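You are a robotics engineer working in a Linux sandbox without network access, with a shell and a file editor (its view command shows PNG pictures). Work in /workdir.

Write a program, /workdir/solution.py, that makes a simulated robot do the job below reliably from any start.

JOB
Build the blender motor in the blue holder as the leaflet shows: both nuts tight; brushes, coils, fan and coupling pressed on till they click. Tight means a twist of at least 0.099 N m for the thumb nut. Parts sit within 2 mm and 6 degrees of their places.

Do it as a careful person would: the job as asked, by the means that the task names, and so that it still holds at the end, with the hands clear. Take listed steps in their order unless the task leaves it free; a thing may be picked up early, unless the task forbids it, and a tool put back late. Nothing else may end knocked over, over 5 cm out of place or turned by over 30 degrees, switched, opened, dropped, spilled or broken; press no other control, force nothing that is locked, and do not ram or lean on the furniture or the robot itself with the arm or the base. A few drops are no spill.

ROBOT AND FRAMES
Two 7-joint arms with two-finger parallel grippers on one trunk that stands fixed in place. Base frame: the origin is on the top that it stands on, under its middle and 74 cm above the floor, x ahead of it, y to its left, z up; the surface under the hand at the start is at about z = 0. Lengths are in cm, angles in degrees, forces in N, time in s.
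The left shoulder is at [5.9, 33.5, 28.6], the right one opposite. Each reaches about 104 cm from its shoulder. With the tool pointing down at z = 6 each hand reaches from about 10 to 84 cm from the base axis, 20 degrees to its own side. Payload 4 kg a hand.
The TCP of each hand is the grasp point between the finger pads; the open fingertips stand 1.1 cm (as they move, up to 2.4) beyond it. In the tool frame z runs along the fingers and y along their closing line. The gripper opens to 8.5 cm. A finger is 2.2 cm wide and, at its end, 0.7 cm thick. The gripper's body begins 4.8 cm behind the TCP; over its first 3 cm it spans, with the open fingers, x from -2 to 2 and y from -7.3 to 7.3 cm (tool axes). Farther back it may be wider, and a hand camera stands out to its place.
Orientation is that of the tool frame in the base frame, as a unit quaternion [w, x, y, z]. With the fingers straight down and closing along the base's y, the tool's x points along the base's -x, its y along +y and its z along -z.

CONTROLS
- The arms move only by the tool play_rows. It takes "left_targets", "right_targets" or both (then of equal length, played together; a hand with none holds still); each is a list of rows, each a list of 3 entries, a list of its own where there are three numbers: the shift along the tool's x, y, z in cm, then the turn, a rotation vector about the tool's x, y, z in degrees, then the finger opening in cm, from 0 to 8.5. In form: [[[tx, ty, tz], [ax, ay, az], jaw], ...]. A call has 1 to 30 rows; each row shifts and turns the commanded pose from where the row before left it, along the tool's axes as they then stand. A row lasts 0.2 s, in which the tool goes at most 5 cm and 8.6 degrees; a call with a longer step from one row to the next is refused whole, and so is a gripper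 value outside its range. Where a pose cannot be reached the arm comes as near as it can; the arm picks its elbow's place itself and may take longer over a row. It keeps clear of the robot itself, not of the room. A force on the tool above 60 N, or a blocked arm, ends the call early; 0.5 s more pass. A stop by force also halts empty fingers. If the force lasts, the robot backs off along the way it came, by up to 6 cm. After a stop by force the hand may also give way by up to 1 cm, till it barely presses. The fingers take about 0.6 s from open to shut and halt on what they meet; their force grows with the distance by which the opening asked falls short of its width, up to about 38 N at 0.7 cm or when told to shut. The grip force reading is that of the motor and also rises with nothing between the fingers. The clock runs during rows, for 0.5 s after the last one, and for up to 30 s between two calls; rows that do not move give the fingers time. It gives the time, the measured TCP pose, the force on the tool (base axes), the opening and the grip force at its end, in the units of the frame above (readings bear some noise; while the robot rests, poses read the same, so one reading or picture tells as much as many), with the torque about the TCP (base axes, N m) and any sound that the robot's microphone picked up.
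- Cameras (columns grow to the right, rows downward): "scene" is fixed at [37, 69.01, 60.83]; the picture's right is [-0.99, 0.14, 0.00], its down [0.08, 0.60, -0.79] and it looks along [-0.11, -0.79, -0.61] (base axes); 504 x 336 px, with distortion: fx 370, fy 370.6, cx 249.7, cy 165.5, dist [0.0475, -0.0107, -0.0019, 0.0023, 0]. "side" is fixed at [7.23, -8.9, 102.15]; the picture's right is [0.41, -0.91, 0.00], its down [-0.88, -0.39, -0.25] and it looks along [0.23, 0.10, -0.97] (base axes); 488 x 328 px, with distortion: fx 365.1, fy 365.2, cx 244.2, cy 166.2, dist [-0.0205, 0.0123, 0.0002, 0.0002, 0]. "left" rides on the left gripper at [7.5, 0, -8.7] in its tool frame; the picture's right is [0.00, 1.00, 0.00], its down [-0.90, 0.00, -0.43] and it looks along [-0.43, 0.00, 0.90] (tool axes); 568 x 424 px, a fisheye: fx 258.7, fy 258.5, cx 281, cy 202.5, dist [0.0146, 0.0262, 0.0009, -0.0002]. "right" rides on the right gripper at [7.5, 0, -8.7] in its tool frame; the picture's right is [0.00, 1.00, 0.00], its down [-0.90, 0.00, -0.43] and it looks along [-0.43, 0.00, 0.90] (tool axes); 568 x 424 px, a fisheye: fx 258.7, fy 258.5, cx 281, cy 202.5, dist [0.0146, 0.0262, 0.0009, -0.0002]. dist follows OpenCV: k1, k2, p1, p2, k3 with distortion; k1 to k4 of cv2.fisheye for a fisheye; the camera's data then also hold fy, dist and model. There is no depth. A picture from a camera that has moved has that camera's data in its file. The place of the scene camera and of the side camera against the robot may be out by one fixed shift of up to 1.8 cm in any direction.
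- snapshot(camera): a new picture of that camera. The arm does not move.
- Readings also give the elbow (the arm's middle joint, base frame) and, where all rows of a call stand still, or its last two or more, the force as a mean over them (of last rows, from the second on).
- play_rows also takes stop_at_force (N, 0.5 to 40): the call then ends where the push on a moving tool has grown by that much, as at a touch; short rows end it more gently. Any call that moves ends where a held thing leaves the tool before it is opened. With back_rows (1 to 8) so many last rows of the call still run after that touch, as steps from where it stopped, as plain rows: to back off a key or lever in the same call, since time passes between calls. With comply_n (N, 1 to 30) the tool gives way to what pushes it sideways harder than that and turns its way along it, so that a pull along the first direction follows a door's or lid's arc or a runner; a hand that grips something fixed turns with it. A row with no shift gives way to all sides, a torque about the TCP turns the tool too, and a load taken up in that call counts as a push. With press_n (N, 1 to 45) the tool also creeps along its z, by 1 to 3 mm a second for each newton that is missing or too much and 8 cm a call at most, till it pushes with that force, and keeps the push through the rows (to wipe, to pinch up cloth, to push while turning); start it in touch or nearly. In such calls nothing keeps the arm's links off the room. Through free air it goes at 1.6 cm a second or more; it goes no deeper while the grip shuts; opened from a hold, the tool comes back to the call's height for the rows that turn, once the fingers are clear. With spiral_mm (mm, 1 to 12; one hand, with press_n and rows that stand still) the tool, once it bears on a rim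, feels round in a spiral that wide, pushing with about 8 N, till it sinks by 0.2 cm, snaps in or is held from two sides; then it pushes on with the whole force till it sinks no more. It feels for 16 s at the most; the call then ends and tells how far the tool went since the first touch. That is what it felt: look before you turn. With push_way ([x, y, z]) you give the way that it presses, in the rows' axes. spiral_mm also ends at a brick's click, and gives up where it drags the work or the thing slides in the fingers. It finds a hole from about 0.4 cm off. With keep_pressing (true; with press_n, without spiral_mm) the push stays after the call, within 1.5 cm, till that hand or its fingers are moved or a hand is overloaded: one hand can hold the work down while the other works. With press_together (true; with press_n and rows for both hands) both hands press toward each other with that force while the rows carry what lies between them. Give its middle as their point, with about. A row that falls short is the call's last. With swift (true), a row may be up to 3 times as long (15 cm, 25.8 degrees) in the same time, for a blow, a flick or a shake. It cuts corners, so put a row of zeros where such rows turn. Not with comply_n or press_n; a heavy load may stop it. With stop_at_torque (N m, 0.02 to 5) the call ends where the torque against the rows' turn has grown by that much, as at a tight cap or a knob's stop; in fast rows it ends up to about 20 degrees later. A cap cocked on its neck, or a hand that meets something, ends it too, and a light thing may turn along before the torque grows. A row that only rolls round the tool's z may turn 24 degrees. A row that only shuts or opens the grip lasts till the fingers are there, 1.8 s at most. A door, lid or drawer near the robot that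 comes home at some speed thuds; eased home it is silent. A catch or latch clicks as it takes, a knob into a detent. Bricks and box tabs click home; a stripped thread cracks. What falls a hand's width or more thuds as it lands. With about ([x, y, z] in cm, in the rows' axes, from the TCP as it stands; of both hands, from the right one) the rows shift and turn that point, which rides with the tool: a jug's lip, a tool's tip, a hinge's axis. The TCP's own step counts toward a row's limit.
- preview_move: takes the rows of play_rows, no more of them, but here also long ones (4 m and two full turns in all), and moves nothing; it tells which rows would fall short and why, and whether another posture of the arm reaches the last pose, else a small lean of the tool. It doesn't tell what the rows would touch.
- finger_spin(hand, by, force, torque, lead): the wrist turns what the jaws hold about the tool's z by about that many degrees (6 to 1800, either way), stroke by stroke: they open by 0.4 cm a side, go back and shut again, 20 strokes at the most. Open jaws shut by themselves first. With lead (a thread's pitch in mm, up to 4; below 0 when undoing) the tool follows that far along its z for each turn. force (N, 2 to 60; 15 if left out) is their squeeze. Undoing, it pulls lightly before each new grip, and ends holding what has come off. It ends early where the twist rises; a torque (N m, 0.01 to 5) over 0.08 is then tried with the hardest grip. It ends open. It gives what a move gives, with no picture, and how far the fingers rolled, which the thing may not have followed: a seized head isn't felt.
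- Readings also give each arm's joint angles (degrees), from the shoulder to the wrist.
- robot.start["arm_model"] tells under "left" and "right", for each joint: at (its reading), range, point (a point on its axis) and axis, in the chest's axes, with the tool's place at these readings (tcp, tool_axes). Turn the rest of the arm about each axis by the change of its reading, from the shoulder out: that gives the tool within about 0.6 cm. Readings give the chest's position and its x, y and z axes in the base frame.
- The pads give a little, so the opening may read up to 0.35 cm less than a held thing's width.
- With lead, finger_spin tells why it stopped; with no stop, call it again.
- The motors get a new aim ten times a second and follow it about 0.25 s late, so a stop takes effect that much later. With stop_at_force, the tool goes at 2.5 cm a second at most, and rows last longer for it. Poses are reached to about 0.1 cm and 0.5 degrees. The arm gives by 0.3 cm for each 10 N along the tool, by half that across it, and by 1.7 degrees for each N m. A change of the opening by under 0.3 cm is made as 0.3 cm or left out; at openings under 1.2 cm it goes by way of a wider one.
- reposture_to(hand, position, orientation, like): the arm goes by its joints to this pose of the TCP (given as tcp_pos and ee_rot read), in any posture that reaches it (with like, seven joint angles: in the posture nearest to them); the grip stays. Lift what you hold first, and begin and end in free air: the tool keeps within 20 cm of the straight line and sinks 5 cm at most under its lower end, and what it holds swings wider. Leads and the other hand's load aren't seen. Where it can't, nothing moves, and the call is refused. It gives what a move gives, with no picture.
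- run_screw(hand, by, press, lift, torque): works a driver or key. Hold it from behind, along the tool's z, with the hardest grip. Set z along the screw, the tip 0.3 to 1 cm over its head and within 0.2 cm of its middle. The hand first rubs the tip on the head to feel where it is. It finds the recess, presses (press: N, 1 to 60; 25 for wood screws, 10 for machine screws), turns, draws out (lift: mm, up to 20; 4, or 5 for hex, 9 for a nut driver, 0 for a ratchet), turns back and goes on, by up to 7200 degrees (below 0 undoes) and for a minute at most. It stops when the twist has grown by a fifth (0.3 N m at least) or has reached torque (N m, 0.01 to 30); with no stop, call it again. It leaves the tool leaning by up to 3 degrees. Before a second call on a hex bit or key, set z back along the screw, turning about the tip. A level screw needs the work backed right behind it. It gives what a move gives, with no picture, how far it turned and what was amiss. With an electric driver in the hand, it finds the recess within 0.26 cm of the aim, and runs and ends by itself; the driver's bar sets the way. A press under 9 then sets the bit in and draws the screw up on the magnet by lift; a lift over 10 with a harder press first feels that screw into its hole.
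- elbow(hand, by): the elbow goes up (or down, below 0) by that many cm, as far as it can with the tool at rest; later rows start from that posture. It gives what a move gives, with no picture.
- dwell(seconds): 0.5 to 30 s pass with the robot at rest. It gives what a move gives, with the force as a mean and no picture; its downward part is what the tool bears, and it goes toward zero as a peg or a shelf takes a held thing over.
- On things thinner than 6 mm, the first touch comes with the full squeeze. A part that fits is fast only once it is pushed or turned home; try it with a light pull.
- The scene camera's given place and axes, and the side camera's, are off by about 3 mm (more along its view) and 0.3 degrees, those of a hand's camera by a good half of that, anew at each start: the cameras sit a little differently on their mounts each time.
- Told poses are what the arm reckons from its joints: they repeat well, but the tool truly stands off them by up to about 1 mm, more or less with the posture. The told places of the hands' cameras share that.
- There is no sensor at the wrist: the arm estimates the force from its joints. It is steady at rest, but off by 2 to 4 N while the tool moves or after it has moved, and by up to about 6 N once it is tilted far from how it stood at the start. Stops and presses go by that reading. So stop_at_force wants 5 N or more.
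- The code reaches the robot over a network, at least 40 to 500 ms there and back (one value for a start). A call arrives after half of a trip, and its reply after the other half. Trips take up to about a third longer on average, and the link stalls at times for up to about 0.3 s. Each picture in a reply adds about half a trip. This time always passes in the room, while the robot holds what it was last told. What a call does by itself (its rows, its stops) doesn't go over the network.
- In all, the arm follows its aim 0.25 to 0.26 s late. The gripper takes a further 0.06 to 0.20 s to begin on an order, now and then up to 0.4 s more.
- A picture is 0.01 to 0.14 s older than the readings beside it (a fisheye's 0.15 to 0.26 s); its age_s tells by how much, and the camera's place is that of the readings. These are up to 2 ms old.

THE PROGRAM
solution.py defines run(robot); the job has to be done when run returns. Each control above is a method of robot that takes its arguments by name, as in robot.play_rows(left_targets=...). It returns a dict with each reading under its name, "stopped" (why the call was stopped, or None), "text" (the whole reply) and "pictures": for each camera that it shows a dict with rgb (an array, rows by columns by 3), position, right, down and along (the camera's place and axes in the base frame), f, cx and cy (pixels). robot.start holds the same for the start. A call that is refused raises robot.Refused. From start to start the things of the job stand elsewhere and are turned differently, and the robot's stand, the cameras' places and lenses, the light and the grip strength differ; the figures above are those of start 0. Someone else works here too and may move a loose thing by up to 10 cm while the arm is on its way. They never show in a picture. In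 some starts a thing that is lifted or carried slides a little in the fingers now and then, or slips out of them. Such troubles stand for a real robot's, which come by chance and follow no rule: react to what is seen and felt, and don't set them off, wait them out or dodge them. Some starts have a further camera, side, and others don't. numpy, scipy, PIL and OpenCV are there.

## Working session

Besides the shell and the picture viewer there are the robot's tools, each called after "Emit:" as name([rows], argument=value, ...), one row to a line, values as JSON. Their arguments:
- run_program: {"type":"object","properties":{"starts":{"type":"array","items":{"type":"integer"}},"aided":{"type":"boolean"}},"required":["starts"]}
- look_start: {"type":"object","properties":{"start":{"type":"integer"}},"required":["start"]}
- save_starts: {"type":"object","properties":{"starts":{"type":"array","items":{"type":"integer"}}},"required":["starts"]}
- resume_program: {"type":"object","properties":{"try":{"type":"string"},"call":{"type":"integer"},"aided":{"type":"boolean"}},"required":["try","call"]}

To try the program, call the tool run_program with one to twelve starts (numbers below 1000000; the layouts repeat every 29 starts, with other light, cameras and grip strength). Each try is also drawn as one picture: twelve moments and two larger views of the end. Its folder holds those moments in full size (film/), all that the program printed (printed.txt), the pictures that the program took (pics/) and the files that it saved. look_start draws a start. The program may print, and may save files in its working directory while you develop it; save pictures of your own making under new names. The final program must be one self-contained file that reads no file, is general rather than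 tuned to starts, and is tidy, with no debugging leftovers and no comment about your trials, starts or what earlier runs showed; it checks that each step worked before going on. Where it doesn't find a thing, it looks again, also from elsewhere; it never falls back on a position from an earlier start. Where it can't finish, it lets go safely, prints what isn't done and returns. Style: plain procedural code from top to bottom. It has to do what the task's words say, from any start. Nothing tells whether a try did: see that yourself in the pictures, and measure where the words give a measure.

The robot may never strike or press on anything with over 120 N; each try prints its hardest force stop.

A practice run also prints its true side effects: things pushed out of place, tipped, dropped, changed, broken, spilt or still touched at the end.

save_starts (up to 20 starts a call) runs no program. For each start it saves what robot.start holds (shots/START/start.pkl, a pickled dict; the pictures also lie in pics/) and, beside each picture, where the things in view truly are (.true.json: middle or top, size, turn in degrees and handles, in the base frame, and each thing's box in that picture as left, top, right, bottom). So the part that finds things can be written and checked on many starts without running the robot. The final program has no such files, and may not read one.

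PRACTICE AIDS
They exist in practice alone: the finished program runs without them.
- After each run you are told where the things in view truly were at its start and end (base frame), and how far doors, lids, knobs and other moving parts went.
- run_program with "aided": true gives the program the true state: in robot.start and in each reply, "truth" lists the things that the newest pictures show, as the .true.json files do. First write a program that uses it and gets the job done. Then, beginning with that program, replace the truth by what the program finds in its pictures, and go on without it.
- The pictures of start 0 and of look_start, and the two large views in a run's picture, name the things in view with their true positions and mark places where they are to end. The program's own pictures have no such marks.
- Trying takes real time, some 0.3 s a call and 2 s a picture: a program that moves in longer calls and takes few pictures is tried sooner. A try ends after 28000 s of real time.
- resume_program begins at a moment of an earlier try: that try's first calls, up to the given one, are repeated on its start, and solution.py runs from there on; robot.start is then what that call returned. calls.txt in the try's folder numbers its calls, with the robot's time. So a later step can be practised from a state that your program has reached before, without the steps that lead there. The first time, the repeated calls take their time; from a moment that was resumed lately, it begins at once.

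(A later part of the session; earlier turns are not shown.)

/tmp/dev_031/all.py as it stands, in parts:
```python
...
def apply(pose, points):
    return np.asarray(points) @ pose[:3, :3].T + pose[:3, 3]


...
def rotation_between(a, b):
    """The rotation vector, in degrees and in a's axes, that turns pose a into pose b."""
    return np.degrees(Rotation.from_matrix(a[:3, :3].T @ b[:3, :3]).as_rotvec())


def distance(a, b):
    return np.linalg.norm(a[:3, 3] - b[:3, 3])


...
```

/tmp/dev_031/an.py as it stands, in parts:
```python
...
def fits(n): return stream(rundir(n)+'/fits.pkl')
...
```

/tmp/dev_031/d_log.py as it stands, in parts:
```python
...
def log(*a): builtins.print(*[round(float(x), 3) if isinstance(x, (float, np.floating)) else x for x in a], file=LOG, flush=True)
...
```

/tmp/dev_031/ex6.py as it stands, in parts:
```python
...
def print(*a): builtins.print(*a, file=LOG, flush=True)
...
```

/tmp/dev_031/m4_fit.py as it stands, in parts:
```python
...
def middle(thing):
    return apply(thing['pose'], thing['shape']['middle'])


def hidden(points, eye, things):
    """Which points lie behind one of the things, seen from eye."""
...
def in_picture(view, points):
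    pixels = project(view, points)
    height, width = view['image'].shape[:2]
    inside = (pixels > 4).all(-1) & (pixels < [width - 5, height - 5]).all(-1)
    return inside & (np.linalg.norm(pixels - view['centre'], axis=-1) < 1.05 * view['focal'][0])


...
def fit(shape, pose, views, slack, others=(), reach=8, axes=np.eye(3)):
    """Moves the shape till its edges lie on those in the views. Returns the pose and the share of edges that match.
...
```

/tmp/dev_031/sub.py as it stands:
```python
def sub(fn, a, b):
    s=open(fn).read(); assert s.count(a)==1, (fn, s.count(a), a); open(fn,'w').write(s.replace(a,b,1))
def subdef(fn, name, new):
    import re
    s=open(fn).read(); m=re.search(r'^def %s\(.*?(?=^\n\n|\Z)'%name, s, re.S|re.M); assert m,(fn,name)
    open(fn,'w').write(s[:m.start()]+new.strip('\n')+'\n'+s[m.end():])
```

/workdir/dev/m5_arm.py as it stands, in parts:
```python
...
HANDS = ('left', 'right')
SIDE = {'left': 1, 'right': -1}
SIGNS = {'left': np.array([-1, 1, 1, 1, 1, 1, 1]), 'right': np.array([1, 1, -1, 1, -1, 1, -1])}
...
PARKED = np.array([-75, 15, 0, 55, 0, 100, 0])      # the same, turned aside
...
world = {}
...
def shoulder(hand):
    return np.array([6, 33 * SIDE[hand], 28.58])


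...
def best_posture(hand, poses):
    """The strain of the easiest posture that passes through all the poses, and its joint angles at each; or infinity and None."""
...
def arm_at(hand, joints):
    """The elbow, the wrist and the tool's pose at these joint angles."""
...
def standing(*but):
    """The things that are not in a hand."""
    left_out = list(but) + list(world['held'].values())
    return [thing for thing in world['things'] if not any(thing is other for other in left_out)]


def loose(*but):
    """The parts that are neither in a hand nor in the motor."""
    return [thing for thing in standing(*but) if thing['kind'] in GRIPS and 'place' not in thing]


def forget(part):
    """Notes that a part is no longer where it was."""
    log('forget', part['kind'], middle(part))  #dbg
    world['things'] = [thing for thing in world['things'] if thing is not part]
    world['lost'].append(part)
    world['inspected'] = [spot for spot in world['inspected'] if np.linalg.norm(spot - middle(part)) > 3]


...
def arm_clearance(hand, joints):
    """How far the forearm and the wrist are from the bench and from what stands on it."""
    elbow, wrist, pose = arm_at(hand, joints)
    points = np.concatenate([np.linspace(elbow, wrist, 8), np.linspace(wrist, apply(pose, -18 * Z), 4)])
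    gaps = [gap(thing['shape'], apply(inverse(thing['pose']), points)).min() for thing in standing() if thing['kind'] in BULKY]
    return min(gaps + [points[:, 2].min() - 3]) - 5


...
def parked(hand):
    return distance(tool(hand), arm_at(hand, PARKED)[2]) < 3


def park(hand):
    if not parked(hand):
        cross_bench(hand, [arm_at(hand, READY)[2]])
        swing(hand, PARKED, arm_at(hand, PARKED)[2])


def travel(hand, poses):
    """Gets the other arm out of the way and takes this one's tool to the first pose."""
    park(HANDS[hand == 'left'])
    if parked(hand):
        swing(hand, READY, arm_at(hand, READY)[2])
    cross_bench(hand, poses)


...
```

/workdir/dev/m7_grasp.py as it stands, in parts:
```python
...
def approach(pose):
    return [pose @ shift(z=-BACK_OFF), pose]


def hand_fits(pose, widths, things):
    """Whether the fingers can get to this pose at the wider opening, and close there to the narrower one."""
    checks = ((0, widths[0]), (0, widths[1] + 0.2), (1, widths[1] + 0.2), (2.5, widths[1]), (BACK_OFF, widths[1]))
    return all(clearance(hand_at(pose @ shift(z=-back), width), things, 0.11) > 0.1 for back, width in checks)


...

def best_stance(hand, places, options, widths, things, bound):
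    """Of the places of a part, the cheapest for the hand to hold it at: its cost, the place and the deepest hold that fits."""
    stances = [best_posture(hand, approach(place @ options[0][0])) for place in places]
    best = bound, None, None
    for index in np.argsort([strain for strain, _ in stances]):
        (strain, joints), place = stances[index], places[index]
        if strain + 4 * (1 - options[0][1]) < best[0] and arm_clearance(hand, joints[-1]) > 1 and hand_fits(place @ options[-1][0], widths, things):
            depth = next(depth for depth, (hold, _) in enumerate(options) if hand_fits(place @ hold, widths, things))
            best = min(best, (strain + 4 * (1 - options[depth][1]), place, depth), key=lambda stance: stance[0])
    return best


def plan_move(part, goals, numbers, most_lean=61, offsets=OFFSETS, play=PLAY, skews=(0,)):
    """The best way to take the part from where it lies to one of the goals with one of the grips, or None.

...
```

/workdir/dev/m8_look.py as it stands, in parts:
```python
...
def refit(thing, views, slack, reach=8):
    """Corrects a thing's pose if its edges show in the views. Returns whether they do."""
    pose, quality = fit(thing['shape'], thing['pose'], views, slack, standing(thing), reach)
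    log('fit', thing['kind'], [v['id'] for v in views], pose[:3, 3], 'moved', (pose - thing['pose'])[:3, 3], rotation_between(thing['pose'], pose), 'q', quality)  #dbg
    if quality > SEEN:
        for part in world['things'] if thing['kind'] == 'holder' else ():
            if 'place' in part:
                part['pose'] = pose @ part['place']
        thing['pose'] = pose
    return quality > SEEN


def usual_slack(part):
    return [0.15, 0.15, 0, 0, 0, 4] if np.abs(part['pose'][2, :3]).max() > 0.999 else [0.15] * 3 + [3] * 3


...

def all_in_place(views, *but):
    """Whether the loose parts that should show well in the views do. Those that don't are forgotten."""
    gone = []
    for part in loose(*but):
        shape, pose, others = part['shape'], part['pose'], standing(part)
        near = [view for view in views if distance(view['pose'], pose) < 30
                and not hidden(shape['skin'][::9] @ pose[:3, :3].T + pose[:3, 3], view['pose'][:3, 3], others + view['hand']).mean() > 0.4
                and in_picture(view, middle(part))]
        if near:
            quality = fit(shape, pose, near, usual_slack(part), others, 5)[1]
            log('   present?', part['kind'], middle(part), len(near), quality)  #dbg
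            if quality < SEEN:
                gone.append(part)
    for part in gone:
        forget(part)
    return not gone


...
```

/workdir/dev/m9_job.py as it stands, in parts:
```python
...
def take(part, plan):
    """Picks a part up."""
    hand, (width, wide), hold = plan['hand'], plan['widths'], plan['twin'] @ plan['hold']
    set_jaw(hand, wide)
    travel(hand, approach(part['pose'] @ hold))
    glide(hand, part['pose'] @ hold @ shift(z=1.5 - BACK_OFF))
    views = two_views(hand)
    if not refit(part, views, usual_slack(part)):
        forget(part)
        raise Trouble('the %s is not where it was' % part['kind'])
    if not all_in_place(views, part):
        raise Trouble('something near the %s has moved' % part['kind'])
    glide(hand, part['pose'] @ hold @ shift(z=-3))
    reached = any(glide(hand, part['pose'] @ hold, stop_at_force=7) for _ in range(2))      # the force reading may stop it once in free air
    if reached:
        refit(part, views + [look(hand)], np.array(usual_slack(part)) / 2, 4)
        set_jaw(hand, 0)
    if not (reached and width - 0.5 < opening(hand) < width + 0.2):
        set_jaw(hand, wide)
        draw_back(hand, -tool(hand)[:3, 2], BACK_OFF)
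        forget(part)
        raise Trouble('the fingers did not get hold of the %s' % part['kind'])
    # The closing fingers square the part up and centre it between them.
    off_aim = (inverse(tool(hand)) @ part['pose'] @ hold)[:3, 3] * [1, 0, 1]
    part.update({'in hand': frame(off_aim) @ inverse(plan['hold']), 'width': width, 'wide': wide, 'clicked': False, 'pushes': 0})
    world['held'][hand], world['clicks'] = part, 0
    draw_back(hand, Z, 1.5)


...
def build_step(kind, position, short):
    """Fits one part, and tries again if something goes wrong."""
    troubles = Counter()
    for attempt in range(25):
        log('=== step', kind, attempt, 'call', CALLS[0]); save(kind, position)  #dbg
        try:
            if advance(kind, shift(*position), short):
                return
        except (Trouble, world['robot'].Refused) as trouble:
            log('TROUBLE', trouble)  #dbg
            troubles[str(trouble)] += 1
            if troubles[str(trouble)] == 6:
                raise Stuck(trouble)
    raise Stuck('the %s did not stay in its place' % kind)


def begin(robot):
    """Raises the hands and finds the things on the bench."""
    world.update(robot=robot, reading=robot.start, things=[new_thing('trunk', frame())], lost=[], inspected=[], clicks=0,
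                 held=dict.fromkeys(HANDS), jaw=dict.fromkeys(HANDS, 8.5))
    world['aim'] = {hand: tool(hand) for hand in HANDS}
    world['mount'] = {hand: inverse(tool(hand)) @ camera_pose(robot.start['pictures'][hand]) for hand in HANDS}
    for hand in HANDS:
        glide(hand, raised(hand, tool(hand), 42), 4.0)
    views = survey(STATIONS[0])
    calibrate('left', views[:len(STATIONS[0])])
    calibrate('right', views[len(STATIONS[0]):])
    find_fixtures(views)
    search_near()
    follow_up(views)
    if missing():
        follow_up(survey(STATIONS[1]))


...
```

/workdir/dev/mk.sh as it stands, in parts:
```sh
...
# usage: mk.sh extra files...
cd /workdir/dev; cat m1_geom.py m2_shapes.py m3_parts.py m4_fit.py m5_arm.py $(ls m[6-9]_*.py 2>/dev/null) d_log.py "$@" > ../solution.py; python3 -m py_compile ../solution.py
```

Emit:
run_program(starts=[119,128,142,149,151,153], aided=true)

```text
start 119: the program ran to its end; ended at 2622 s after 1226 calls; force stops 0; side effects: none; picture: runs/032_start119/film.png
truly, at the start (base frame, cm): wound stator middle [18.6, -21.3, 2.5], turned 12.0 degrees; wound rotor middle [46.0, 2.7, 6.7], turned -3.0 degrees; brush plate middle [28.4, -19.3, 1.3], turned 12.0 degrees; bridge bracket middle [16.7, -12.0, 1.6], turned 12.0 degrees; shaft bearing middle [63.3, -13.4, 0.8], turned -2.0 degrees; long spacer middle [69.8, -13.6, 1.4], turned -2.0 degrees; short spacer middle [76.3, -13.8, 0.9], turned -2.0 degrees; shaft bearing middle [63.5, -7.2, 0.8], turned -2.0 degrees; long spacer middle [70.0, -7.4, 1.4], turned -2.0 degrees; short spacer middle [76.5, -7.6, 0.9], turned -2.0 degrees; thumb nut middle [63.7, -1.0, 1.1], turned -2.0 degrees; carbon brush middle [48.9, -22.8, 0.6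], turned 102.0 degrees; choke coil middle [91.0, -7.8, 0.6], turned -54.0 degrees; thumb nut middle [70.2, -1.2, 1.1], turned -2.0 degrees; carbon brush middle [54.1, -5.4, 0.6], turned 26.0 degrees; choke coil middle [36.8, 8.7, 0.6], turned 62.0 degrees
truly, at the end (base frame, cm): wound stator middle [45.0, -10.0, 4.4], turned -180.0 degrees; wound rotor middle [45.0, -10.0, 6.8], turned 3.0 degrees; brush plate middle [45.0, -10.0, 6.9], turned 180.0 degrees; bridge bracket middle [45.0, -10.0, 8.2], turned 180.0 degrees; shaft bearing middle [45.0, -10.0, 1.5], turned -13.0 degrees; shaft bearing middle [45.0, -10.0, 9.4], turned 0.0 degrees; long spacer middle [47.2, -10.0, 2.1], turned -4.0 degrees; thumb nut middle [42.7, -10.0, 9.7], turned -36.0 degrees; carbon brush middle [45.0, -11.9, 7.4], turned 0.0 degrees; thumb nut middle [47.2, -10.0, 9.7], turned -91.0 degrees; choke coil middle [45.0, -12.2, 9.5], turned 61.0 degrees; cooling fan middle [45.0, -10.0, 11.4], turned 29.0 degrees; star coupling middle [45.0, -10.0, 12.9], turned 105.0 degrees
The motor is built.

start 128: the program ran to its end; ended at 1040 s after 620 calls; force stops 0; side effects: none; picture: runs/032_start128/film.png
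truly, at the start (base frame, cm): wound stator middle [20.4, 22.5, 2.5], turned -88.0 degrees; wound rotor middle [35.9, -9.3, 6.7], turned -98.0 degrees; brush plate middle [20.8, 12.5, 1.3], turned -88.0 degrees; bridge bracket middle [29.9, 22.9, 1.6], turned -88.0 degrees; shaft bearing middle [17.4, -32.3, 0.8], turned -91.0 degrees; long spacer middle [17.3, -38.8, 1.4], turned -91.0 degrees; short spacer middle [17.3, -45.3, 0.9], turned -91.0 degrees; shaft bearing middle [23.6, -32.4, 0.8], turned -91.0 degrees; long spacer middle [23.5, -38.9, 1.4], turned -91.0 degrees; short spacer middle [23.5, -45.4, 0.9], turned -91.0 degrees; thumb nut middle [29.8, -32.5, 1.1], turned -91.0 degrees; carbon brush middle [12.7, 25.7, 0.8], turned 168.0 degrees; choke coil middle [22.0, -32.6, 1.0], turned 179.0 degrees; thumb nut middle [29.7, -39.0, 1.1], turned -91.0 degrees; carbon brush middle [39.5, 23.8, 0.6], turned -17.0 degrees; choke coil middle [30.7, -30.2, 1.0], turned 161.0 degrees
truly, at the end (base frame, cm): wound stator middle [25.0, -10.0, 4.4], turned -91.0 degrees; wound rotor middle [25.1, -10.0, 6.8], turned -120.0 degrees; brush plate middle [25.0, -10.0, 6.9], turned -90.0 degrees; bridge bracket middle [29.9, 22.9, 1.6], turned -88.0 degrees; shaft bearing middle [17.4, -32.3, 0.8], turned -91.0 degrees; long spacer middle [25.0, -7.8, 2.1], turned -125.0 degrees; short spacer middle [25.0, -7.8, 6.2], turned -106.0 degrees; shaft bearing middle [25.1, -10.0, 1.5], turned -90.0 degrees; long spacer middle [25.0, -12.2, 2.1], turned -121.0 degrees; short spacer middle [25.0, -12.3, 6.2], turned -46.0 degrees; thumb nut middle [29.8, -32.5, 1.1], turned -91.0 degrees; carbon brush middle [12.7, 25.7, 0.8], turned 168.0 degrees; choke coil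 middle [51.2, 21.8, 0.6], turned -30.0 degrees; thumb nut middle [29.7, -39.0, 1.1], turned -91.0 degrees; carbon brush middle [39.5, 23.8, 0.6], turned -17.0 degrees; choke coil middle [30.7, -30.2, 1.0], turned 161.0 degrees
Not done: the right hand found no way; the brush is not fitted; the brush is not fitted; the bridge is not fitted; the bearing is not fitted; the nut is not fitted; the nut is not fitted; the coil is not fitted; the coil is not fitted; the fan is not fitted; the coupling is not fitted

start 142: the program ran to its end; ended at 2406 s after 1235 calls; force stops 0; side effects: none; picture: runs/032_start142/film.png
truly, at the start (base frame, cm): wound stator middle [25.7, 27.3, 2.5], turned -94.0 degrees; wound rotor middle [36.6, -4.6, 6.7], turned -92.0 degrees; brush plate middle [25.0, 17.4, 1.3], turned -94.0 degrees; bridge bracket middle [35.2, 26.7, 1.6], turned -94.0 degrees; shaft bearing middle [23.8, -25.5, 0.8], turned -88.0 degrees; long spacer middle [24.0, -32.0, 1.4], turned -88.0 degrees; short spacer middle [24.2, -38.5, 0.9], turned -88.0 degrees; shaft bearing middle [30.0, -25.3, 0.8], turned -88.0 degrees; long spacer middle [30.2, -31.8, 1.4], turned -88.0 degrees; short spacer middle [30.4, -38.3, 0.9], turned -88.0 degrees; thumb nut middle [36.2, -25.1, 1.1], turned -88.0 degrees; carbon brush middle [4.9, 8.0, 0.6], turned 131.0 degrees; choke coil middle [34.1, -31.7, 1.0], turned -113.0 degrees; thumb nut middle [36.4, -31.6, 1.1], turned -88.0 degrees; carbon brush middle [24.8, 19.3, 2.1], turned 121.0 degrees; choke coil middle [5.8, -14.8, 0.6], turned 81.0 degrees
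truly, at the end (base frame, cm): wound stator middle [20.0, -4.9, 4.4], turned -92.0 degrees; wound rotor middle [20.0, -5.0, 6.8], turned -121.0 degrees; brush plate middle [20.0, -4.9, 6.9], turned -92.0 degrees; bridge bracket middle [20.0, -5.0, 8.2], turned -92.0 degrees; shaft bearing middle [20.0, -5.0, 1.5], turned -92.0 degrees; long spacer middle [19.9, -7.2, 2.1], turned -87.0 degrees; short spacer middle [19.9, -7.2, 6.2], turned -152.0 degrees; shaft bearing middle [20.0, -5.0, 9.4], turned -106.0 degrees; long spacer middle [20.0, -2.7, 2.1], turned -77.0 degrees; thumb nut middle [19.9, -7.2, 9.7], turned -173.0 degrees; carbon brush middle [18.1, -4.9, 7.4], turned -92.0 degrees; choke coil middle [22.1, -5.0, 9.5], turned 120.0 degrees; thumb nut middle [20.0, -2.7, 9.7], turned 141.0 degrees; carbon brush middle [21.8, -5.0, 7.4], turned -92.0 degrees; choke coil middle [17.8, -4.9, 9.5], turned -133.0 degrees; cooling fan middle [20.0, -5.0, 11.4], turned -59.0 degrees
The motor is built.

start 149: the program ran to its end; ended at 2610 s after 1217 calls; force stops 0; side effects: none; picture: runs/032_start149/film.png
truly, at the start (base frame, cm): wound stator middle [29.1, 34.3, 2.5], turned -118.0 degrees; wound rotor middle [38.8, -0.6, 6.7], turned -86.0 degrees; brush plate middle [24.3, 25.5, 1.3], turned -118.0 degrees; bridge bracket middle [37.4, 29.7, 1.6], turned -118.0 degrees; shaft bearing middle [24.0, -19.0, 0.8], turned -106.0 degrees; long spacer middle [22.2, -25.3, 1.4], turned -106.0 degrees; short spacer middle [20.4, -31.5, 0.9], turned -106.0 degrees; shaft bearing middle [30.0, -20.7, 0.8], turned -106.0 degrees; long spacer middle [28.2, -27.0, 1.4], turned -106.0 degrees; short spacer middle [26.4, -33.2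, 0.9], turned -106.0 degrees; thumb nut middle [35.9, -22.4, 1.1], turned -106.0 degrees; carbon brush middle [14.3, 9.5, 0.6], turned 175.0 degrees; choke coil middle [33.2, -21.2, 1.0], turned 151.0 degrees; thumb nut middle [34.1, -28.7, 1.1], turned -106.0 degrees; carbon brush middle [20.4, 6.8, 0.6], turned 123.0 degrees; choke coil middle [45.6, 2.1, 0.6], turned -148.0 degrees
truly, at the end (base frame, cm): wound stator middle [25.0, 0.0, 4.4], turned -89.0 degrees; wound rotor middle [25.0, 0.0, 6.8], turned -103.0 degrees; brush plate middle [25.0, 0.0, 6.9], turned -89.0 degrees; bridge bracket middle [25.0, 0.0, 8.2], turned -89.0 degrees; shaft bearing middle [25.0, 0.0, 1.5], turned -104.0 degrees; long spacer middle [25.0, -2.2, 2.1], turned -107.0 degrees; short spacer middle [25.0, -2.2, 6.2], turned -30.0 degrees; shaft bearing middle [25.0, 0.0, 9.4], turned -119.0 degrees; long spacer middle [24.9, 2.3, 2.1], turned -106.0 degrees; short spacer middle [25.0, 2.3, 6.2], turned -29.0 degrees; thumb nut middle [25.0, -2.3, 9.7], turned -167.0 degrees; carbon brush middle [26.8, 0.1, 7.4], turned 91.0 degrees; choke coil middle [22.9, 0.0, 9.5], turned 95.0 degrees; thumb nut middle [24.9, 2.2, 9.7], turned 180.0 degrees; carbon brush middle [23.1, 0.0, 7.4], turned 91.0 degrees; choke coil middle [27.2, 0.1, 9.5], turned -55.0 degrees
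The motor is built.

start 151: the program ran to its end; ended at 2763 s after 1343 calls; force stops 0; side effects: none; picture: runs/032_start151/film.png
truly, at the start (base frame, cm): wound stator middle [87.3, 17.9, 2.5], turned 162.0 degrees; wound rotor middle [54.1, -0.4, 6.7], turned -180.0 degrees; brush plate middle [77.8, 21.0, 1.3], turned 162.0 degrees; bridge bracket middle [84.4, 8.8, 1.6], turned 162.0 degrees; shaft bearing middle [31.3, 20.3, 0.8], turned -177.0 degrees; long spacer middle [24.8, 20.0, 1.4], turned -177.0 degrees; short spacer middle [18.3, 19.6, 0.9], turned -177.0 degrees; shaft bearing middle [31.7, 14.1, 0.8], turned -177.0 degrees; long spacer middle [25.2, 13.8, 1.4], turned -177.0 degrees; short spacer middle [18.7, 13.4, 0.9], turned -177.0 degrees; thumb nut middle [32.0, 7.9, 1.1], turned -177.0 degrees; carbon brush middle [44.3, 23.8, 0.6], turned 162.0 degrees; choke coil middle [66.9, -10.8, 0.6], turned 41.0 degrees; thumb nut middle [25.5, 7.6, 1.1], turned -177.0 degrees; carbon brush middle [42.8, 18.6, 0.6], turned 90.0 degrees; choke coil middle [77.9, 14.3, 1.0], turned 134.0 degrees
truly, at the end (base frame, cm): wound stator middle [55.1, 10.0, 4.4], turned 179.0 degrees; wound rotor middle [55.0, 10.0, 6.8], turned -163.0 degrees; brush plate middle [55.1, 10.0, 6.9], turned 179.0 degrees; bridge bracket middle [55.1, 10.0, 8.2], turned 179.0 degrees; shaft bearing middle [55.0, 10.0, 9.4], turned 166.0 degrees; long spacer middle [57.3, 9.9, 2.1], turned 140.0 degrees; shaft bearing middle [55.0, 10.0, 1.5], turned 134.0 degrees; long spacer middle [52.8, 10.1, 2.1], turned 179.0 degrees; thumb nut middle [52.8, 10.1, 9.7], turned 84.0 degrees; carbon brush middle [55.0, 8.2, 7.4], turned 0.0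 degrees; choke coil middle [55.0, 7.9, 9.5], turned 60.0 degrees; thumb nut middle [57.3, 10.0, 9.7], turned 61.0 degrees; carbon brush middle [55.1, 11.9, 7.4], turned 0.0 degrees; choke coil middle [55.1, 12.2, 9.5], turned 31.0 degrees; cooling fan middle [55.0, 10.0, 11.4], turned 150.0 degrees; star coupling middle [55.0, 10.0, 12.9], turned 150.0 degrees
The motor is built.

start 153: the program ran to its end; ended at 2521 s after 1225 calls; force stops 0; side effects: none; picture: runs/032_start153/film.png
truly, at the start (base frame, cm): wound stator middle [80.5, 17.8, 2.5], turned 174.0 degrees; wound rotor middle [51.1, -0.9, 6.7], turned -179.0 degrees; brush plate middle [70.6, 18.8, 1.3], turned 174.0 degrees; bridge bracket middle [79.6, 8.4, 1.6], turned 174.0 degrees; shaft bearing middle [24.8, 13.6, 0.8], turned -156.0 degrees; long spacer middle [18.9, 10.9, 1.4], turned -156.0 degrees; short spacer middle [12.9, 8.3, 0.9], turned -156.0 degrees; shaft bearing middle [27.3, 7.9, 0.8], turned -156.0 degrees; long spacer middle [21.4, 5.3, 1.4], turned -156.0 degrees; short spacer middle [15.4, 2.6, 0.9], turned -156.0 degrees; thumb nut middle [29.8, 2.2, 1.1], turned -156.0 degrees; carbon brush middle [22.3, 10.2, 1.0], turned -160.0 degrees; choke coil middle [73.8, 15.3, 1.0], turned -114.0 degrees; thumb nut middle [23.9, -0.4, 1.1], turned -156.0 degrees; carbon brush middle [41.1, 15.0, 0.6], turned 125.0 degrees; choke coil middle [17.0, -6.8, 1.0], turned -9.0 degrees
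truly, at the end (base frame, cm): wound stator middle [50.0, 10.0, 4.4], turned 180.0 degrees; wound rotor middle [50.0, 10.0, 6.8], turned -165.0 degrees; brush plate middle [50.0, 10.0, 6.9], turned 180.0 degrees; bridge bracket middle [50.0, 10.0, 8.2], turned 180.0 degrees; shaft bearing middle [50.0, 10.0, 9.4], turned 180.0 degrees; shaft bearing middle [50.0, 10.0, 1.5], turned 150.0 degrees; long spacer middle [52.3, 10.0, 2.1], turned 171.0 degrees; short spacer middle [52.3, 10.0, 6.2], turned -180.0 degrees; thumb nut middle [52.3, 10.0, 9.7], turned 99.0 degrees; carbon brush middle [50.0, 8.1, 7.4], turned 0.0 degrees; choke coil middle [50.0, 12.1, 9.5], turned 32.0 degrees; carbon brush middle [50.0, 11.8, 7.4], turned 179.0 degrees; choke coil middle [50.0, 7.8, 9.5], turned 15.0 degrees; cooling fan middle [50.0, 10.0, 11.4], turned -180.0 degrees; star coupling middle [50.0, 10.0, 12.9], turned -90.0 degrees
The motor is built.
```

```bash
cd /workdir/dev; for s in 119 128 142 149 151 153; do echo == $s; grep -n -E "TROUBLE|forget|None$|refused" ../runs/032_start$s/log.txt | sed 's/array(//g; s/  */ /g' | cut -c1-130 | head -24; done
```

```text
== 119
671:forget brush [ 48.84 -22.79 0.6 ]
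672:TROUBLE the brush is not where it was
697:inspect [ 48.84 -22.79 0.6 ] None
841:plan brush None
== 128
204:plan coil None
224:forget long spacer [ 17.74 -38.34 1.4 ]
225:TROUBLE something near the coil has moved
265:plan coil None
572:forget rotor [36.04 -9.03 6.7 ]
836:TROUBLE the right hand found no way
858:TROUBLE the right hand found no way
880:TROUBLE the right hand found no way
902:TROUBLE the right hand found no way
924:TROUBLE the right hand found no way
946:TROUBLE the right hand found no way
== 142
745:plan brush None
1434:plan coil None
== 149
668:plan brush None
894:forget brush [26.8 0.03 7.09]
1485:plan coil None
== 151
123:inspect [44.7 23.8 1.2] None
187:inspect [32.1 8.2 1.9] None
216:inspect [25.8 7.9 1.9] None
252:inspect [89.4 20.5 0.6] None
1649:plan coil None
== 153
660:plan brush None
1428:plan coil None
1578:plan coil None
1579:plan coil None
1580:plan coil None
1581:plan coil None
```

```bash
cd /workdir/dev; f() { sed -n "$2p" ../runs/$1/log.txt | grep -v '\. view' | grep -v '   ? ' | sed 's/array(//g; s/  */ /g; s/\[ /[/g; s/ \]/]/g' | cut -c1-${3:-170}; }; f 032_start128 200,206; f 032_start128 218,226;  f 032_start128 566,574; echo; f 032_start128 800,860
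```

```text
inspect [22.2 -32.3 1.2] ('coil', [22.07, -32.59, 1.01]), [1., -0., -0.]), [0.44, 0.55, 0.77]))
=== step bearing 0 call 106
plan coil None
plan coil ('left', [1.85, 1. , 90. , 0.45, 0.99, 0.9]), 'to', [52., 23., 1.]), [1., 0., 0.]))
plan coil ('left', [1.85, 1. , 90. , 0.45, 0.99, 0.9]), 'to', [52., 23., 1.]), [1., 0., 0.]))
 present? short spacer [17.41 -44.9 0.9] 1 0.797
 present? bearing [23.72 -32.34 0.78] 1 0.852
 present? long spacer [23.5 -38.64 1.4] 1 0.722
 present? short spacer [23.45 -45.18 0.9] 1 0.842
 present? nut [29.89 -32.36 1.1] 1 0.715
 present? coil [30.72 -30.12 1.01] 1 0.698
forget long spacer [17.74 -38.34 1.4]
TROUBLE something near the coil has moved
=== step bearing 1 call 113
 . 336 t590 play r 3 [28.99 -9.83 9.96] F [1. -3. 0.] w 5.55 0.2 
 . 338 t591 play r 3 [24.91 -9.85 9.93] F [1. -2. 0.] w 5.55 0.1 
fit stator [60, 61] [24.92 -9.94 2.27] moved [0.03 0.03 -0.03] [-0. 0. -0.66] q 0.644
 present? rotor [36.04 -9.03 6.7] 2 0.275
forget rotor [36.04 -9.03 6.7]
truth wound stator off [0.08 0.04 0.03] tilt 0 yaw -91.0 z [2.3, 6.5] | host [0. 0. 0.] tilt 0 [2.3, 6.5]
=== step stator 1 call 339

fit holder [88, 89] [24.86 -9.96 -0.] moved [-0.25 -0.03 -0.] [-0. -0. -0.53] q 0.482
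 . 494 t827 play r 2 {'stop_at_force': 6} [24.79 -9.93 11.7] F [0. -2. 0.] w 5.61 37.7 
 . 495 t830 play r 8 {'stop_at_force': 5} [24.89 -9.94 8.32] F [2. -2. 1.] w 5.61 38.2 stopped in row 8 (right hand): the force on the tool changed by as much as was aske
truth brush plate off [0.11 -0.05 -0.03] tilt 0 yaw -90.0 z [6.7, 7.1] | host [0. -0. 2.5] tilt 0 [2.3, 6.5]
left [0.03 0.01 0.03] mouth 3.4 0 0
truth brush plate off [0.11 -0.05 -0.03] tilt 0 yaw -90.0 z [6.7, 7.1] | host [0. -0. 2.5] tilt 0 [2.3, 6.5]
 . 496 t831 play r 2 [24.89 -9.94 8.31] F [1. -2. 0.] w 6.48 0.0 
 . 497 t832 play r 4 [24.85 -9.94 12.32] F [1. -2. 0.] w 6.48 0.1 
 . 498 t833 play r 3 [24.82 -9.95 15.29] F [0. -2. 0.] w 6.48 0.0 
 . 499 t835 play r 3 [28.83 -9.34 15.29] F [0. -3. 0.] w 6.48 0.2 
 . 501 t836 play r 3 [24.9 -9.95 15.29] F [1. -2. 0.] w 6.48 0.0 
 . 502 t837 play r 3 [24.87 -9.94 12.33] F [2. -2. 0.] w 6.48 0.0 
fit plate [90, 91] [24.88 -9.95 6.72] moved [0.02 0.01 0.02] [-0. 0. -0.04] q 0.66
truth brush plate off [0.12 -0.05 -0.02] tilt 0 yaw -90.0 z [6.7, 7.1] | host [0. -0. 2.5] tilt 0 [2.3, 6.5]
=== step plate 1 call 503
=== step brush 0 call 503
plan brush ('right', [14.05, 1. , 52. , -0.2 , 0.44, 0.9]), 'to', [42., 16., 0.]), [0., 0., 1.]))
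 . 504 t839 play r 2 [24.87 -9.94 12.32] F [1. -2. 0.] w 2.55 0.0 
 . 505 t840 play r 3 [24.84 -9.97 19.97] F [0. -2. -0.] w 2.55 0.0 
 . 506 t843 repo r 0 [35.81 6.75 17.25] F [1. -3. -1.] w 2.55 0.1 [38 38 -33 84 29 68 49] 
 . 507 t846 repo r 0 [34.46 25.29 19.97] F [0. -1. 0.] w 2.55 0.1 [82 55 5 51 34 81 76] 
 . 508 t847 play r 5 [34.49 25.25 10.71] F [1. -3. 1.] w 2.55 0.1 right hand out of reach, approached as far as the arm can: row 4 (row 4: the arm would meet the other ar
 . 509 t849 play r 6 [34.43 25.29 28.06] F [2. -2. -0.] w 2.55 0.0 
 . 510 t850 repo r 0 [34.41 25.3 28.02] F [2. -2. -0.] w 2.55 0.0 [82 52 4 41 35 91 83] 
 . 511 t852 play r 7 [34.46 25.27 10.7] F [0. -1. 1.] w 2.55 0.1 right hand out of reach, approached as far as the arm can: row 6 (row 6: the arm would meet the other arm
 . 512 t854 play r 8 [34.4 25.26 36.01] F [-0. -4. 0.] w 2.55 0.0 
 . 513 t855 repo r 0 [34.44 25.25 35.97] F [2. -1. -1.] w 2.55 0.0 [83 54 13 24 28 103 94] 
 . 514 t858 play r 9 [34.43 25.3 10.83] F [2. -1. 0.] w 2.55 0.1 right hand out of reach, approached as far as the arm can: row 8 (row 8: the arm would meet the other arm
 . 515 t860 play r 10 [33.42 19.21 43.99] F [1. -2. 0.] w 2.55 0.0 
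 . 516 t861 repo r 0 [33.54 19.36 43.98] F [0. -3. 1.] w 2.55 0.0 [86 42 17 32 27 105 98] 
 . 517 t864 play r 11 [34.38 24.7 10.65] F [1. -4. -0.] w 2.55 0.3 right hand out of reach, approached as far as the arm can: row 10 (row 10: the arm would meet the other
 . 518 t867 play r 12 [32.31 12.72 52.1] F [1. -2. 0.] w 2.55 0.1 
 . 519 t868 repo r 0 [32.53 13.44 52.04] F [1. -1. 1.] w 2.55 0.0 [86 35 17 30 31 112 104] 
 . 520 t871 play r 13 [34.31 24.35 10.64] F [1. -2. -0.] w 2.55 0.2 right hand out of reach, approached as far as the arm can: row 12 (row 12: the arm would meet the othe
TROUBLE the right hand found no way
=== step brush 1 call 520
plan brush ('right', [14.05, 1. , 52. , -0.2 , 0.44, 0.9]), 'to', [42., 16., 0.]), [0., 0., 1.]))
 . 521 t872 play r 2 [34.33 24.39 10.68] F [0. -1. -1.] w 2.55 0.0 
 . 522 t873 play r 2 [34.29 24.36 14.12] F [1. -1. 2.] w 2.55 0.1 
 . 523 t874 repo r 0 [34.5 25.25 13.95] F [1. -2. 1.] w 2.55 0.1 [83 58 5 55 35 75 72] 
 . 524 t875 play r 3 [34.41 25.28 10.78] F [2. -1. 0.] w 2.55 0.0 right hand out of reach, approached as far as the arm can: row 2 (row 2: the arm would meet the other ar
 . 525 t877 play r 4 [34.5 25.28 20.07] F [2. -2. 0.] w 2.55 0.1 
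 . 526 t877 repo r 0 [34.49 25.29 20.01] F [1. -2. -0.] w 2.55 0.0 [82 55 4 51 35 81 76] 
 . 527 t879 play r 5 [34.45 25.24 10.68] F [0. -2. 1.] w 2.55 0.1 right hand out of reach, approached as far as the arm can: row 4 (row 4: the arm would meet the other ar
 . 528 t881 play r 6 [34.41 25.28 28.12] F [1. -1. -0.] w 2.55 0.0 
 . 529 t881 repo r 0 [34.5 25.25 27.97] F [1. -2. 1.] w 2.55 0.0 [82 52 5 42 34 91 83] 
 . 530 t883 play r 7 [34.44 25.25 10.72] F [2. -2. 1.] w 2.55 0.0 right hand out of reach, approached as far as the arm can: row 6 (row 6: the arm would meet the other ar
 . 531 t886 play r 8 [34.44 25.24 36.09] F [1. -2. -0.] w 2.55 0.1 
 . 532 t887 repo r 0 [34.43 25.25 35.99] F [2. -2. -1.] w 2.55 0.1 [84 54 16 24 26 103 95] 
 . 533 t889 play r 9 [34.51 25.27 10.82] F [1. -2. 1.] w 2.55 0.0 right hand out of reach, approached as far as the arm can: row 8 (row 8: the arm would meet the other ar
 . 534 t892 play r 10 [33.38 19.23 44.07] F [1. -1. -1.] w 2.55 0.0 
 . 535 t892 repo r 0 [33.51 19.31 44.03] F [1. -2. 1.] w 2.55 0.0 [86 42 17 32 28 105 98] 
 . 536 t895 play r 11 [34.32 24.7 10.72] F [3. -2. -0.] w 2.55 0.1 right hand out of reach, approached as far as the arm can: row 10 (row 10: the arm would meet the other
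 . 537 t899 play r 12 [32.39 12.86 51.99] F [1. -2. 1.] w 2.55 0.0 
 . 538 t900 repo r 0 [32.55 13.42 51.97] F [1. -1. -0.] w 2.55 0.1 [86 35 17 30 30 112 104] 
 . 539 t903 play r 13 [34.27 24.38 10.66] F [1. -2. -0.] w 2.55 0.1 right hand out of reach, approached as far as the arm can: row 12 (row 12: the arm would meet the othe
TROUBLE the right hand found no way
=== step brush 2 call 539
plan brush ('right', [14.05, 1. , 52. , -0.2 , 0.44, 0.9]), 'to', [42., 16., 0.]), [0., 0., 1.]))
```

```bash
cd /workdir/dev; grep -h "meet\|out of reach" ../runs/0[23]*/log.txt | sed 's/.*F \[//; s/.*(row [0-9]*: //' | cut -c1-200 | sort | uniq -c | sort -rn | head; grep -m1 -A0 "would meet" ../runs/032_start128/log.txt | cut -c90-500; cat > /tmp/t.py <<'EOF'
exec(open('an.py').read())
e,w,p=arm_at('right',np.array([83,58,5,55,35,75,72.])); print(e,w,p[:3,3],p[:3,2])
w2=w+[0,0,10.7-13.95]; E=arm_at('left',PARKED)[0]; S=shoulder('left'); print(E,S,w2)
for q in (w2,w2+6*p[:3,2]): print(min(np.linalg.norm(q-s) for s in np.linspace(S,E,50)), np.linalg.norm((q-S)[:2]))
EOF
python3 /tmp/t.py
```

```text
     13 joint 4 at its end (1 is at the shoulder); short by 0.6 cm and 0.0 degrees)
     12 the arm would meet the other arm; short by 3.5 cm and 0.0 degrees)
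     11 the arm would meet the other arm; short by 3.4 cm and 0.0 degrees)
     11 joint 6 at its end (1 is at the shoulder); short by 0.6 cm and 0.0 degrees)
      8 joint 6 at its end (1 is at the shoulder); short by 0.5 cm and 0.0 degrees)
      6 the arm would meet the other arm; short by 3.6 cm and 0.0 degrees)
      6 the arm would meet the other arm; short by 3.2 cm and 0.0 degrees)
      2 joint 6 at its end (1 is at the shoulder); short by 1.4 cm and 0.0 degrees)
      2 joint 6 at its end (1 is at the shoulder); short by 0.5 cm and 1.0 degrees)
      2 joint 6 at its end (1 is at the shoulder); short by 0.4 cm and 0.0 degrees)
of reach, approached as far as the arm can: row 1 (row 1: the arm would meet the robot's body; short by 1.4 cm and 1.0 degrees)
[10.349  2.42  50.879] [16.098 30.82  38.678] [34.466 25.513 14.339] [ 0.593 -0.171 -0.786]
[ 8.819 43.52  69.226] [ 6.   33.   28.58] [16.098 30.82  35.428]
10.397886649078732 10.330257309098037
14.030125389516998 14.03037450289022
```

```bash
cd /workdir/dev; grep -n "out of reach" ../runs/03[12]*/log.txt | grep -v "other arm" | sed 's/..\/runs\///; s/log.txt//; s/F \[[^]]*\]//; s/\(left\|right\) hand out of reach, approached as far as the arm can//; s/(1 is at the shoulder)//; s/  */ /g' | cut -c1-200 | awk -F: '{c[$1]++; if (c[$1]<=5) print}'; n=$(grep -n "robot's body" ../runs/032_start128/log.txt | head -1 | cut -d: -f1); sed -n "$((n-6)),$((n+3))p" ../runs/032_start128/log.txt | sed 's/  */ /g' | cut -c1-170
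```

```text
031_start119/:797: . 464 t789 play l 3 [44.86 -9.64 43.1 ] w 5.61 38.7 : row 2 (row 2: joint 6 at its end ; short by 0.6 cm and 2.0 degrees)
031_start119/:800: . 465 t790 play l 3 [44.81 -9.51 43.46] w 5.61 38.9 : row 1 (row 1: joint 6 at its end ; short by 0.5 cm and 0.0 degrees)
031_start119/:803: . 466 t792 play l 3 [44.76 -9.51 43.75] w 5.61 38.3 : row 1 (row 1: joint 6 at its end ; short by 0.5 cm and 0.0 degrees)
031_start119/:806: . 467 t794 play l 3 [44.69 -9.47 43.99] w 5.61 38.4 : row 1 (row 1: joint 6 at its end ; short by 0.5 cm and 0.0 degrees)
031_start119/:809: . 468 t796 play l 3 [44.67 -9.38 44.29] w 5.61 38.7 : row 1 (row 1: joint 6 at its end ; short by 0.5 cm and 0.0 degrees)
032_start128/:292: . 154 t316 play l 2 [ 21.57 -32.52 7.39] w 3.0 0.1 : row 1 (row 1: the arm would meet the robot's body; short by 1.4 cm and 1.0 degrees)
032_start128/:293: . 155 t320 play l 3 {'stop_at_force': 7} [ 21.49 -32.62 4.78] w 3.0 0.0 : row 2 (row 2: the arm would meet the robot's body; short by 1.8 cm and 0.0 degrees)
032_start128/:469: . 271 t492 play l 11 [ 17.89 -36.79 10.01] w 1.92 0.1 : row 10 (row 10: the arm would meet the robot's body; short by 0.6 cm and 0.0 degrees)
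 present? bearing [ 23.72 -32.34 0.78] 1 0.847
 present? long spacer [ 23.5 -38.64 1.4 ] 1 0.729
 present? short spacer [ 23.45 -45.18 0.9 ] 1 0.865
 present? nut [ 29.89 -32.36 1.1 ] 1 0.698
 present? coil [ 30.72 -30.12 1.01] 1 0.769
 present? long spacer [ 17.28 -38.71 1.4 ] 1 0.602
 . 154 t316 play l 2 [ 21.57 -32.52 7.39] F [-0. 1. 1.] w 3.0 0.1 left hand out of reach, approached as far as the arm can: row 1 (row 1: the arm would meet the robot's b
 . 155 t320 play l 3 {'stop_at_force': 7} [ 21.49 -32.62 4.78] F [-1. -0. -0.] w 3.0 0.0 left hand out of reach, approached as far as the arm can: row 2 (row 2: the arm w
 . 156 t321 play l 2 {'stop_at_force': 7} [ 21.6 -32.52 2.96] F [-0. -1. 1.] w 3.0 0.0 
 . view 25 left
```

```bash
cd /workdir/dev; grep -H "present?" ../runs/03[012]*/log.txt | sed 's/..\/runs\///; s/\/log.txt: *present?//' | awk '$NF<0.46' | sed 's/  */ /g' | cut -c1-80 | head -50; echo; grep -H "^fit " ../runs/03[012]*/log.txt | grep -v 031_start142 | awk '$NF<0.44' | sed 's/..\/runs\///; s/\/log.txt:fit//; s/  */ /g; s/moved//' | cut -c1-120 | head -60
```

```text
030_start1 brush [50.02 7.05 7.45] 2 0.457
030_start13 brush [55.04 11.88 7.41] 1 0.419
031_start121 brush [50.03 6.93 7.48] 1 0.192
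031_start127 coil [52.4 1.55 0.61] 1 0.436
031_start142 plate [25.14 17.4 0.6 ] 2 0.402
031_start142 coil [ 34.1 -31.67 1.01] 2 0.241
032_start128 bearing [ 17.79 -31.94 0.78] 1 0.422
032_start128 long spacer [ 17.74 -38.34 1.4 ] 1 0.242
032_start128 bearing [ 17.79 -31.94 0.78] 1 0.454
032_start128 brush [12.64 25.7 0.79] 2 0.423
032_start128 rotor [36.04 -9.03 6.7 ] 2 0.275
032_start149 brush [26.8 0.03 7.09] 2 0.344

030_start1 long spacer [32, 33] [22.25 5.62 0.4 ]  [ 0.04 -0.03 0. ] [-0. -0. 0.01] q 0.037
030_start13 coupling [252, 253] [55.19 9.87 12.47]  [ 0.1 -0.09 -0.18] [0. 0. 0.74] q 0.344
031_start116 brush [80, 81] [ 35.97 -23.94 1.74]  [ 0.17 -0.2 0. ] [ 0.48 -0. -0. ] q 0.438
031_start116 coupling [204, 205] [ 36.21 -36.68 0.4 ]  [ 0.06 -0.02 -0. ] [ 0. 0. -0.01] q 0.037
031_start116 blue tray [209, 210, 211] [ 32.76 -28.4 -0. ]  [-0. -0. -0.] [ 0. 0. -0.31] q 0.414
031_start121 long spacer [38, 39] [22.69 4.69 0.4 ]  [-0.05 0.07 -0. ] [ 0. -0. 0.15] q 0.166
031_start121 brush [131, 132] [69.71 24.98 1.14]  [-0.01 -0.02 -0.07] [-0.07 -0.37 -0.2 ] q 0.33
031_start127 coil [151, 152, 153] [53.44 1.52 0.61]  [-0. -0. 0.] [-0.02 -0. -0. ] q 0.427
031_start128 white tray [14, 15, 16] [24.94 17.55 -0. ]  [-0.16 -0.29 -0. ] [ 0. 0. -0.32] q 0.427
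032_start119 brush [80, 81] [ 48.76 -22.01 0.6 ]  [ 0.08 -0. -0. ] [ 1.99 -0. -0. ] q 0.132
032_start153 rotor [71, 72] [50.04 9.99 0.73]  [ 0.01 0.02 -0.07] [-0. 0. -0.13] q 0.429
```

```bash
cd /workdir/dev; cat > /tmp/ed.py <<'EOF'
from sub import *
sub('m5_arm.py','''    """How far the forearm and the wrist are from the bench and from what stands on it."""''','''    """How far the forearm and the wrist are from the bench, from what stands on it and from the other arm, once that is parked."""''')
sub('m5_arm.py','''    return min(gaps + [points[:, 2].min() - 3]) - 5
''','''    other = np.linspace(shoulder(OTHER[hand]), arm_at(OTHER[hand], PARKED)[0], 12)
    return min(gaps + [points[:, 2].min() - 3, np.linalg.norm(points[:, None] - other, axis=2).min() - 6]) - 5
''')
sub('m5_arm.py',"SIDE = {","OTHER = {'left': 'right', 'right': 'left'}\nSIDE = {")
sub('m5_arm.py','''    park(HANDS[hand == 'left'])
''','''    world['errand'] = hand, poses[-1]
    park(OTHER[hand])
''')
subdef('m7_grasp.py','best_stance','''
def best_stance(hand, places, options, widths, things, bound):
    """Of the places of a part, the cheapest for the hand to hold it at: its cost, the place and the deepest hold that fits."""
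    stances = [best_posture(hand, approach(place @ options[0][0])) for place in places]
    best = bound, None, None
    for index in np.argsort([strain for strain, _ in stances]):
        (strain, joints), place = stances[index], places[index]
        strain += 4 * failures(hand, place @ options[0][0])
        if (strain + 4 * (1 - options[0][1]) < best[0] and min(arm_clearance(hand, angles) for angles in joints) > 1
                and hand_fits(place @ options[-1][0], widths, things)):
            depth = next(depth for depth, (hold, _) in enumerate(options) if hand_fits(place @ hold, widths, things))
            best = min(best, (strain + 4 * (1 - options[depth][1]), place, depth), key=lambda stance: stance[0])
    return best
''')
sub('m7_grasp.py','''def best_stance(''','''def failures(hand, pose):
    """How often something has gone wrong when the hand made for about this pose."""
    return sum(hand == who and distance(pose, where) < 3 and np.linalg.norm(rotation_between(pose, where)) < 20 for who, where in world['failed'])


def best_stance(''')
sub('m9_job.py','''            troubles[str(trouble)] += 1
''','''            world['failed'].append(world['errand'])
            troubles[str(trouble)] += 1
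''')
sub('m9_job.py',"inspected=[], clicks=0,","inspected=[], failed=[], clicks=0,")
sub('m8_look.py','''    pose, quality = fit(thing['shape'], thing['pose'], views, slack, standing(thing), reach)
''','''    pose, quality = fit(thing['shape'], thing['pose'], views, slack, standing(thing), reach)
    if quality < 0.52:
        farther, match = fit(thing['shape'], thing['pose'], views, 2.5 * np.array(slack), standing(thing), 2 * reach)
        log('   wider', thing['kind'], quality, match, (farther - pose)[:3, 3])  #dbg
        if match > max(quality + 0.08, 0.48):
            pose, quality = farther, match
''')
subdef('m8_look.py','all_in_place','''
def all_in_place(views, *but):
    """Whether the loose parts that should show well in the views do. Those that don't are forgotten."""
    gone = []
    for part in loose(*but):
        skin = apply(part['pose'], part['shape']['skin'][::9])
        near = [view for view in views if distance(view['pose'], part['pose']) < 30 and in_picture(view, middle(part))
                and hidden(skin, view['pose'][:3, 3], standing(part) + view['hand']).mean() < 0.4]
        if near and not refit({**part}, near, usual_slack(part), 5):
            gone.append(part)
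    for part in gone:
        forget(part)
    return not gone
''')
EOF
PYTHONPATH=. python3 /tmp/ed.py; grep -n "standing(thing)" m8_look.py
```

```text
23:    pose, quality = fit(thing['shape'], thing['pose'], views, slack, standing(thing), reach)
25:        farther, match = fit(thing['shape'], thing['pose'], views, 2.5 * np.array(slack), standing(thing), 2 * reach)
```

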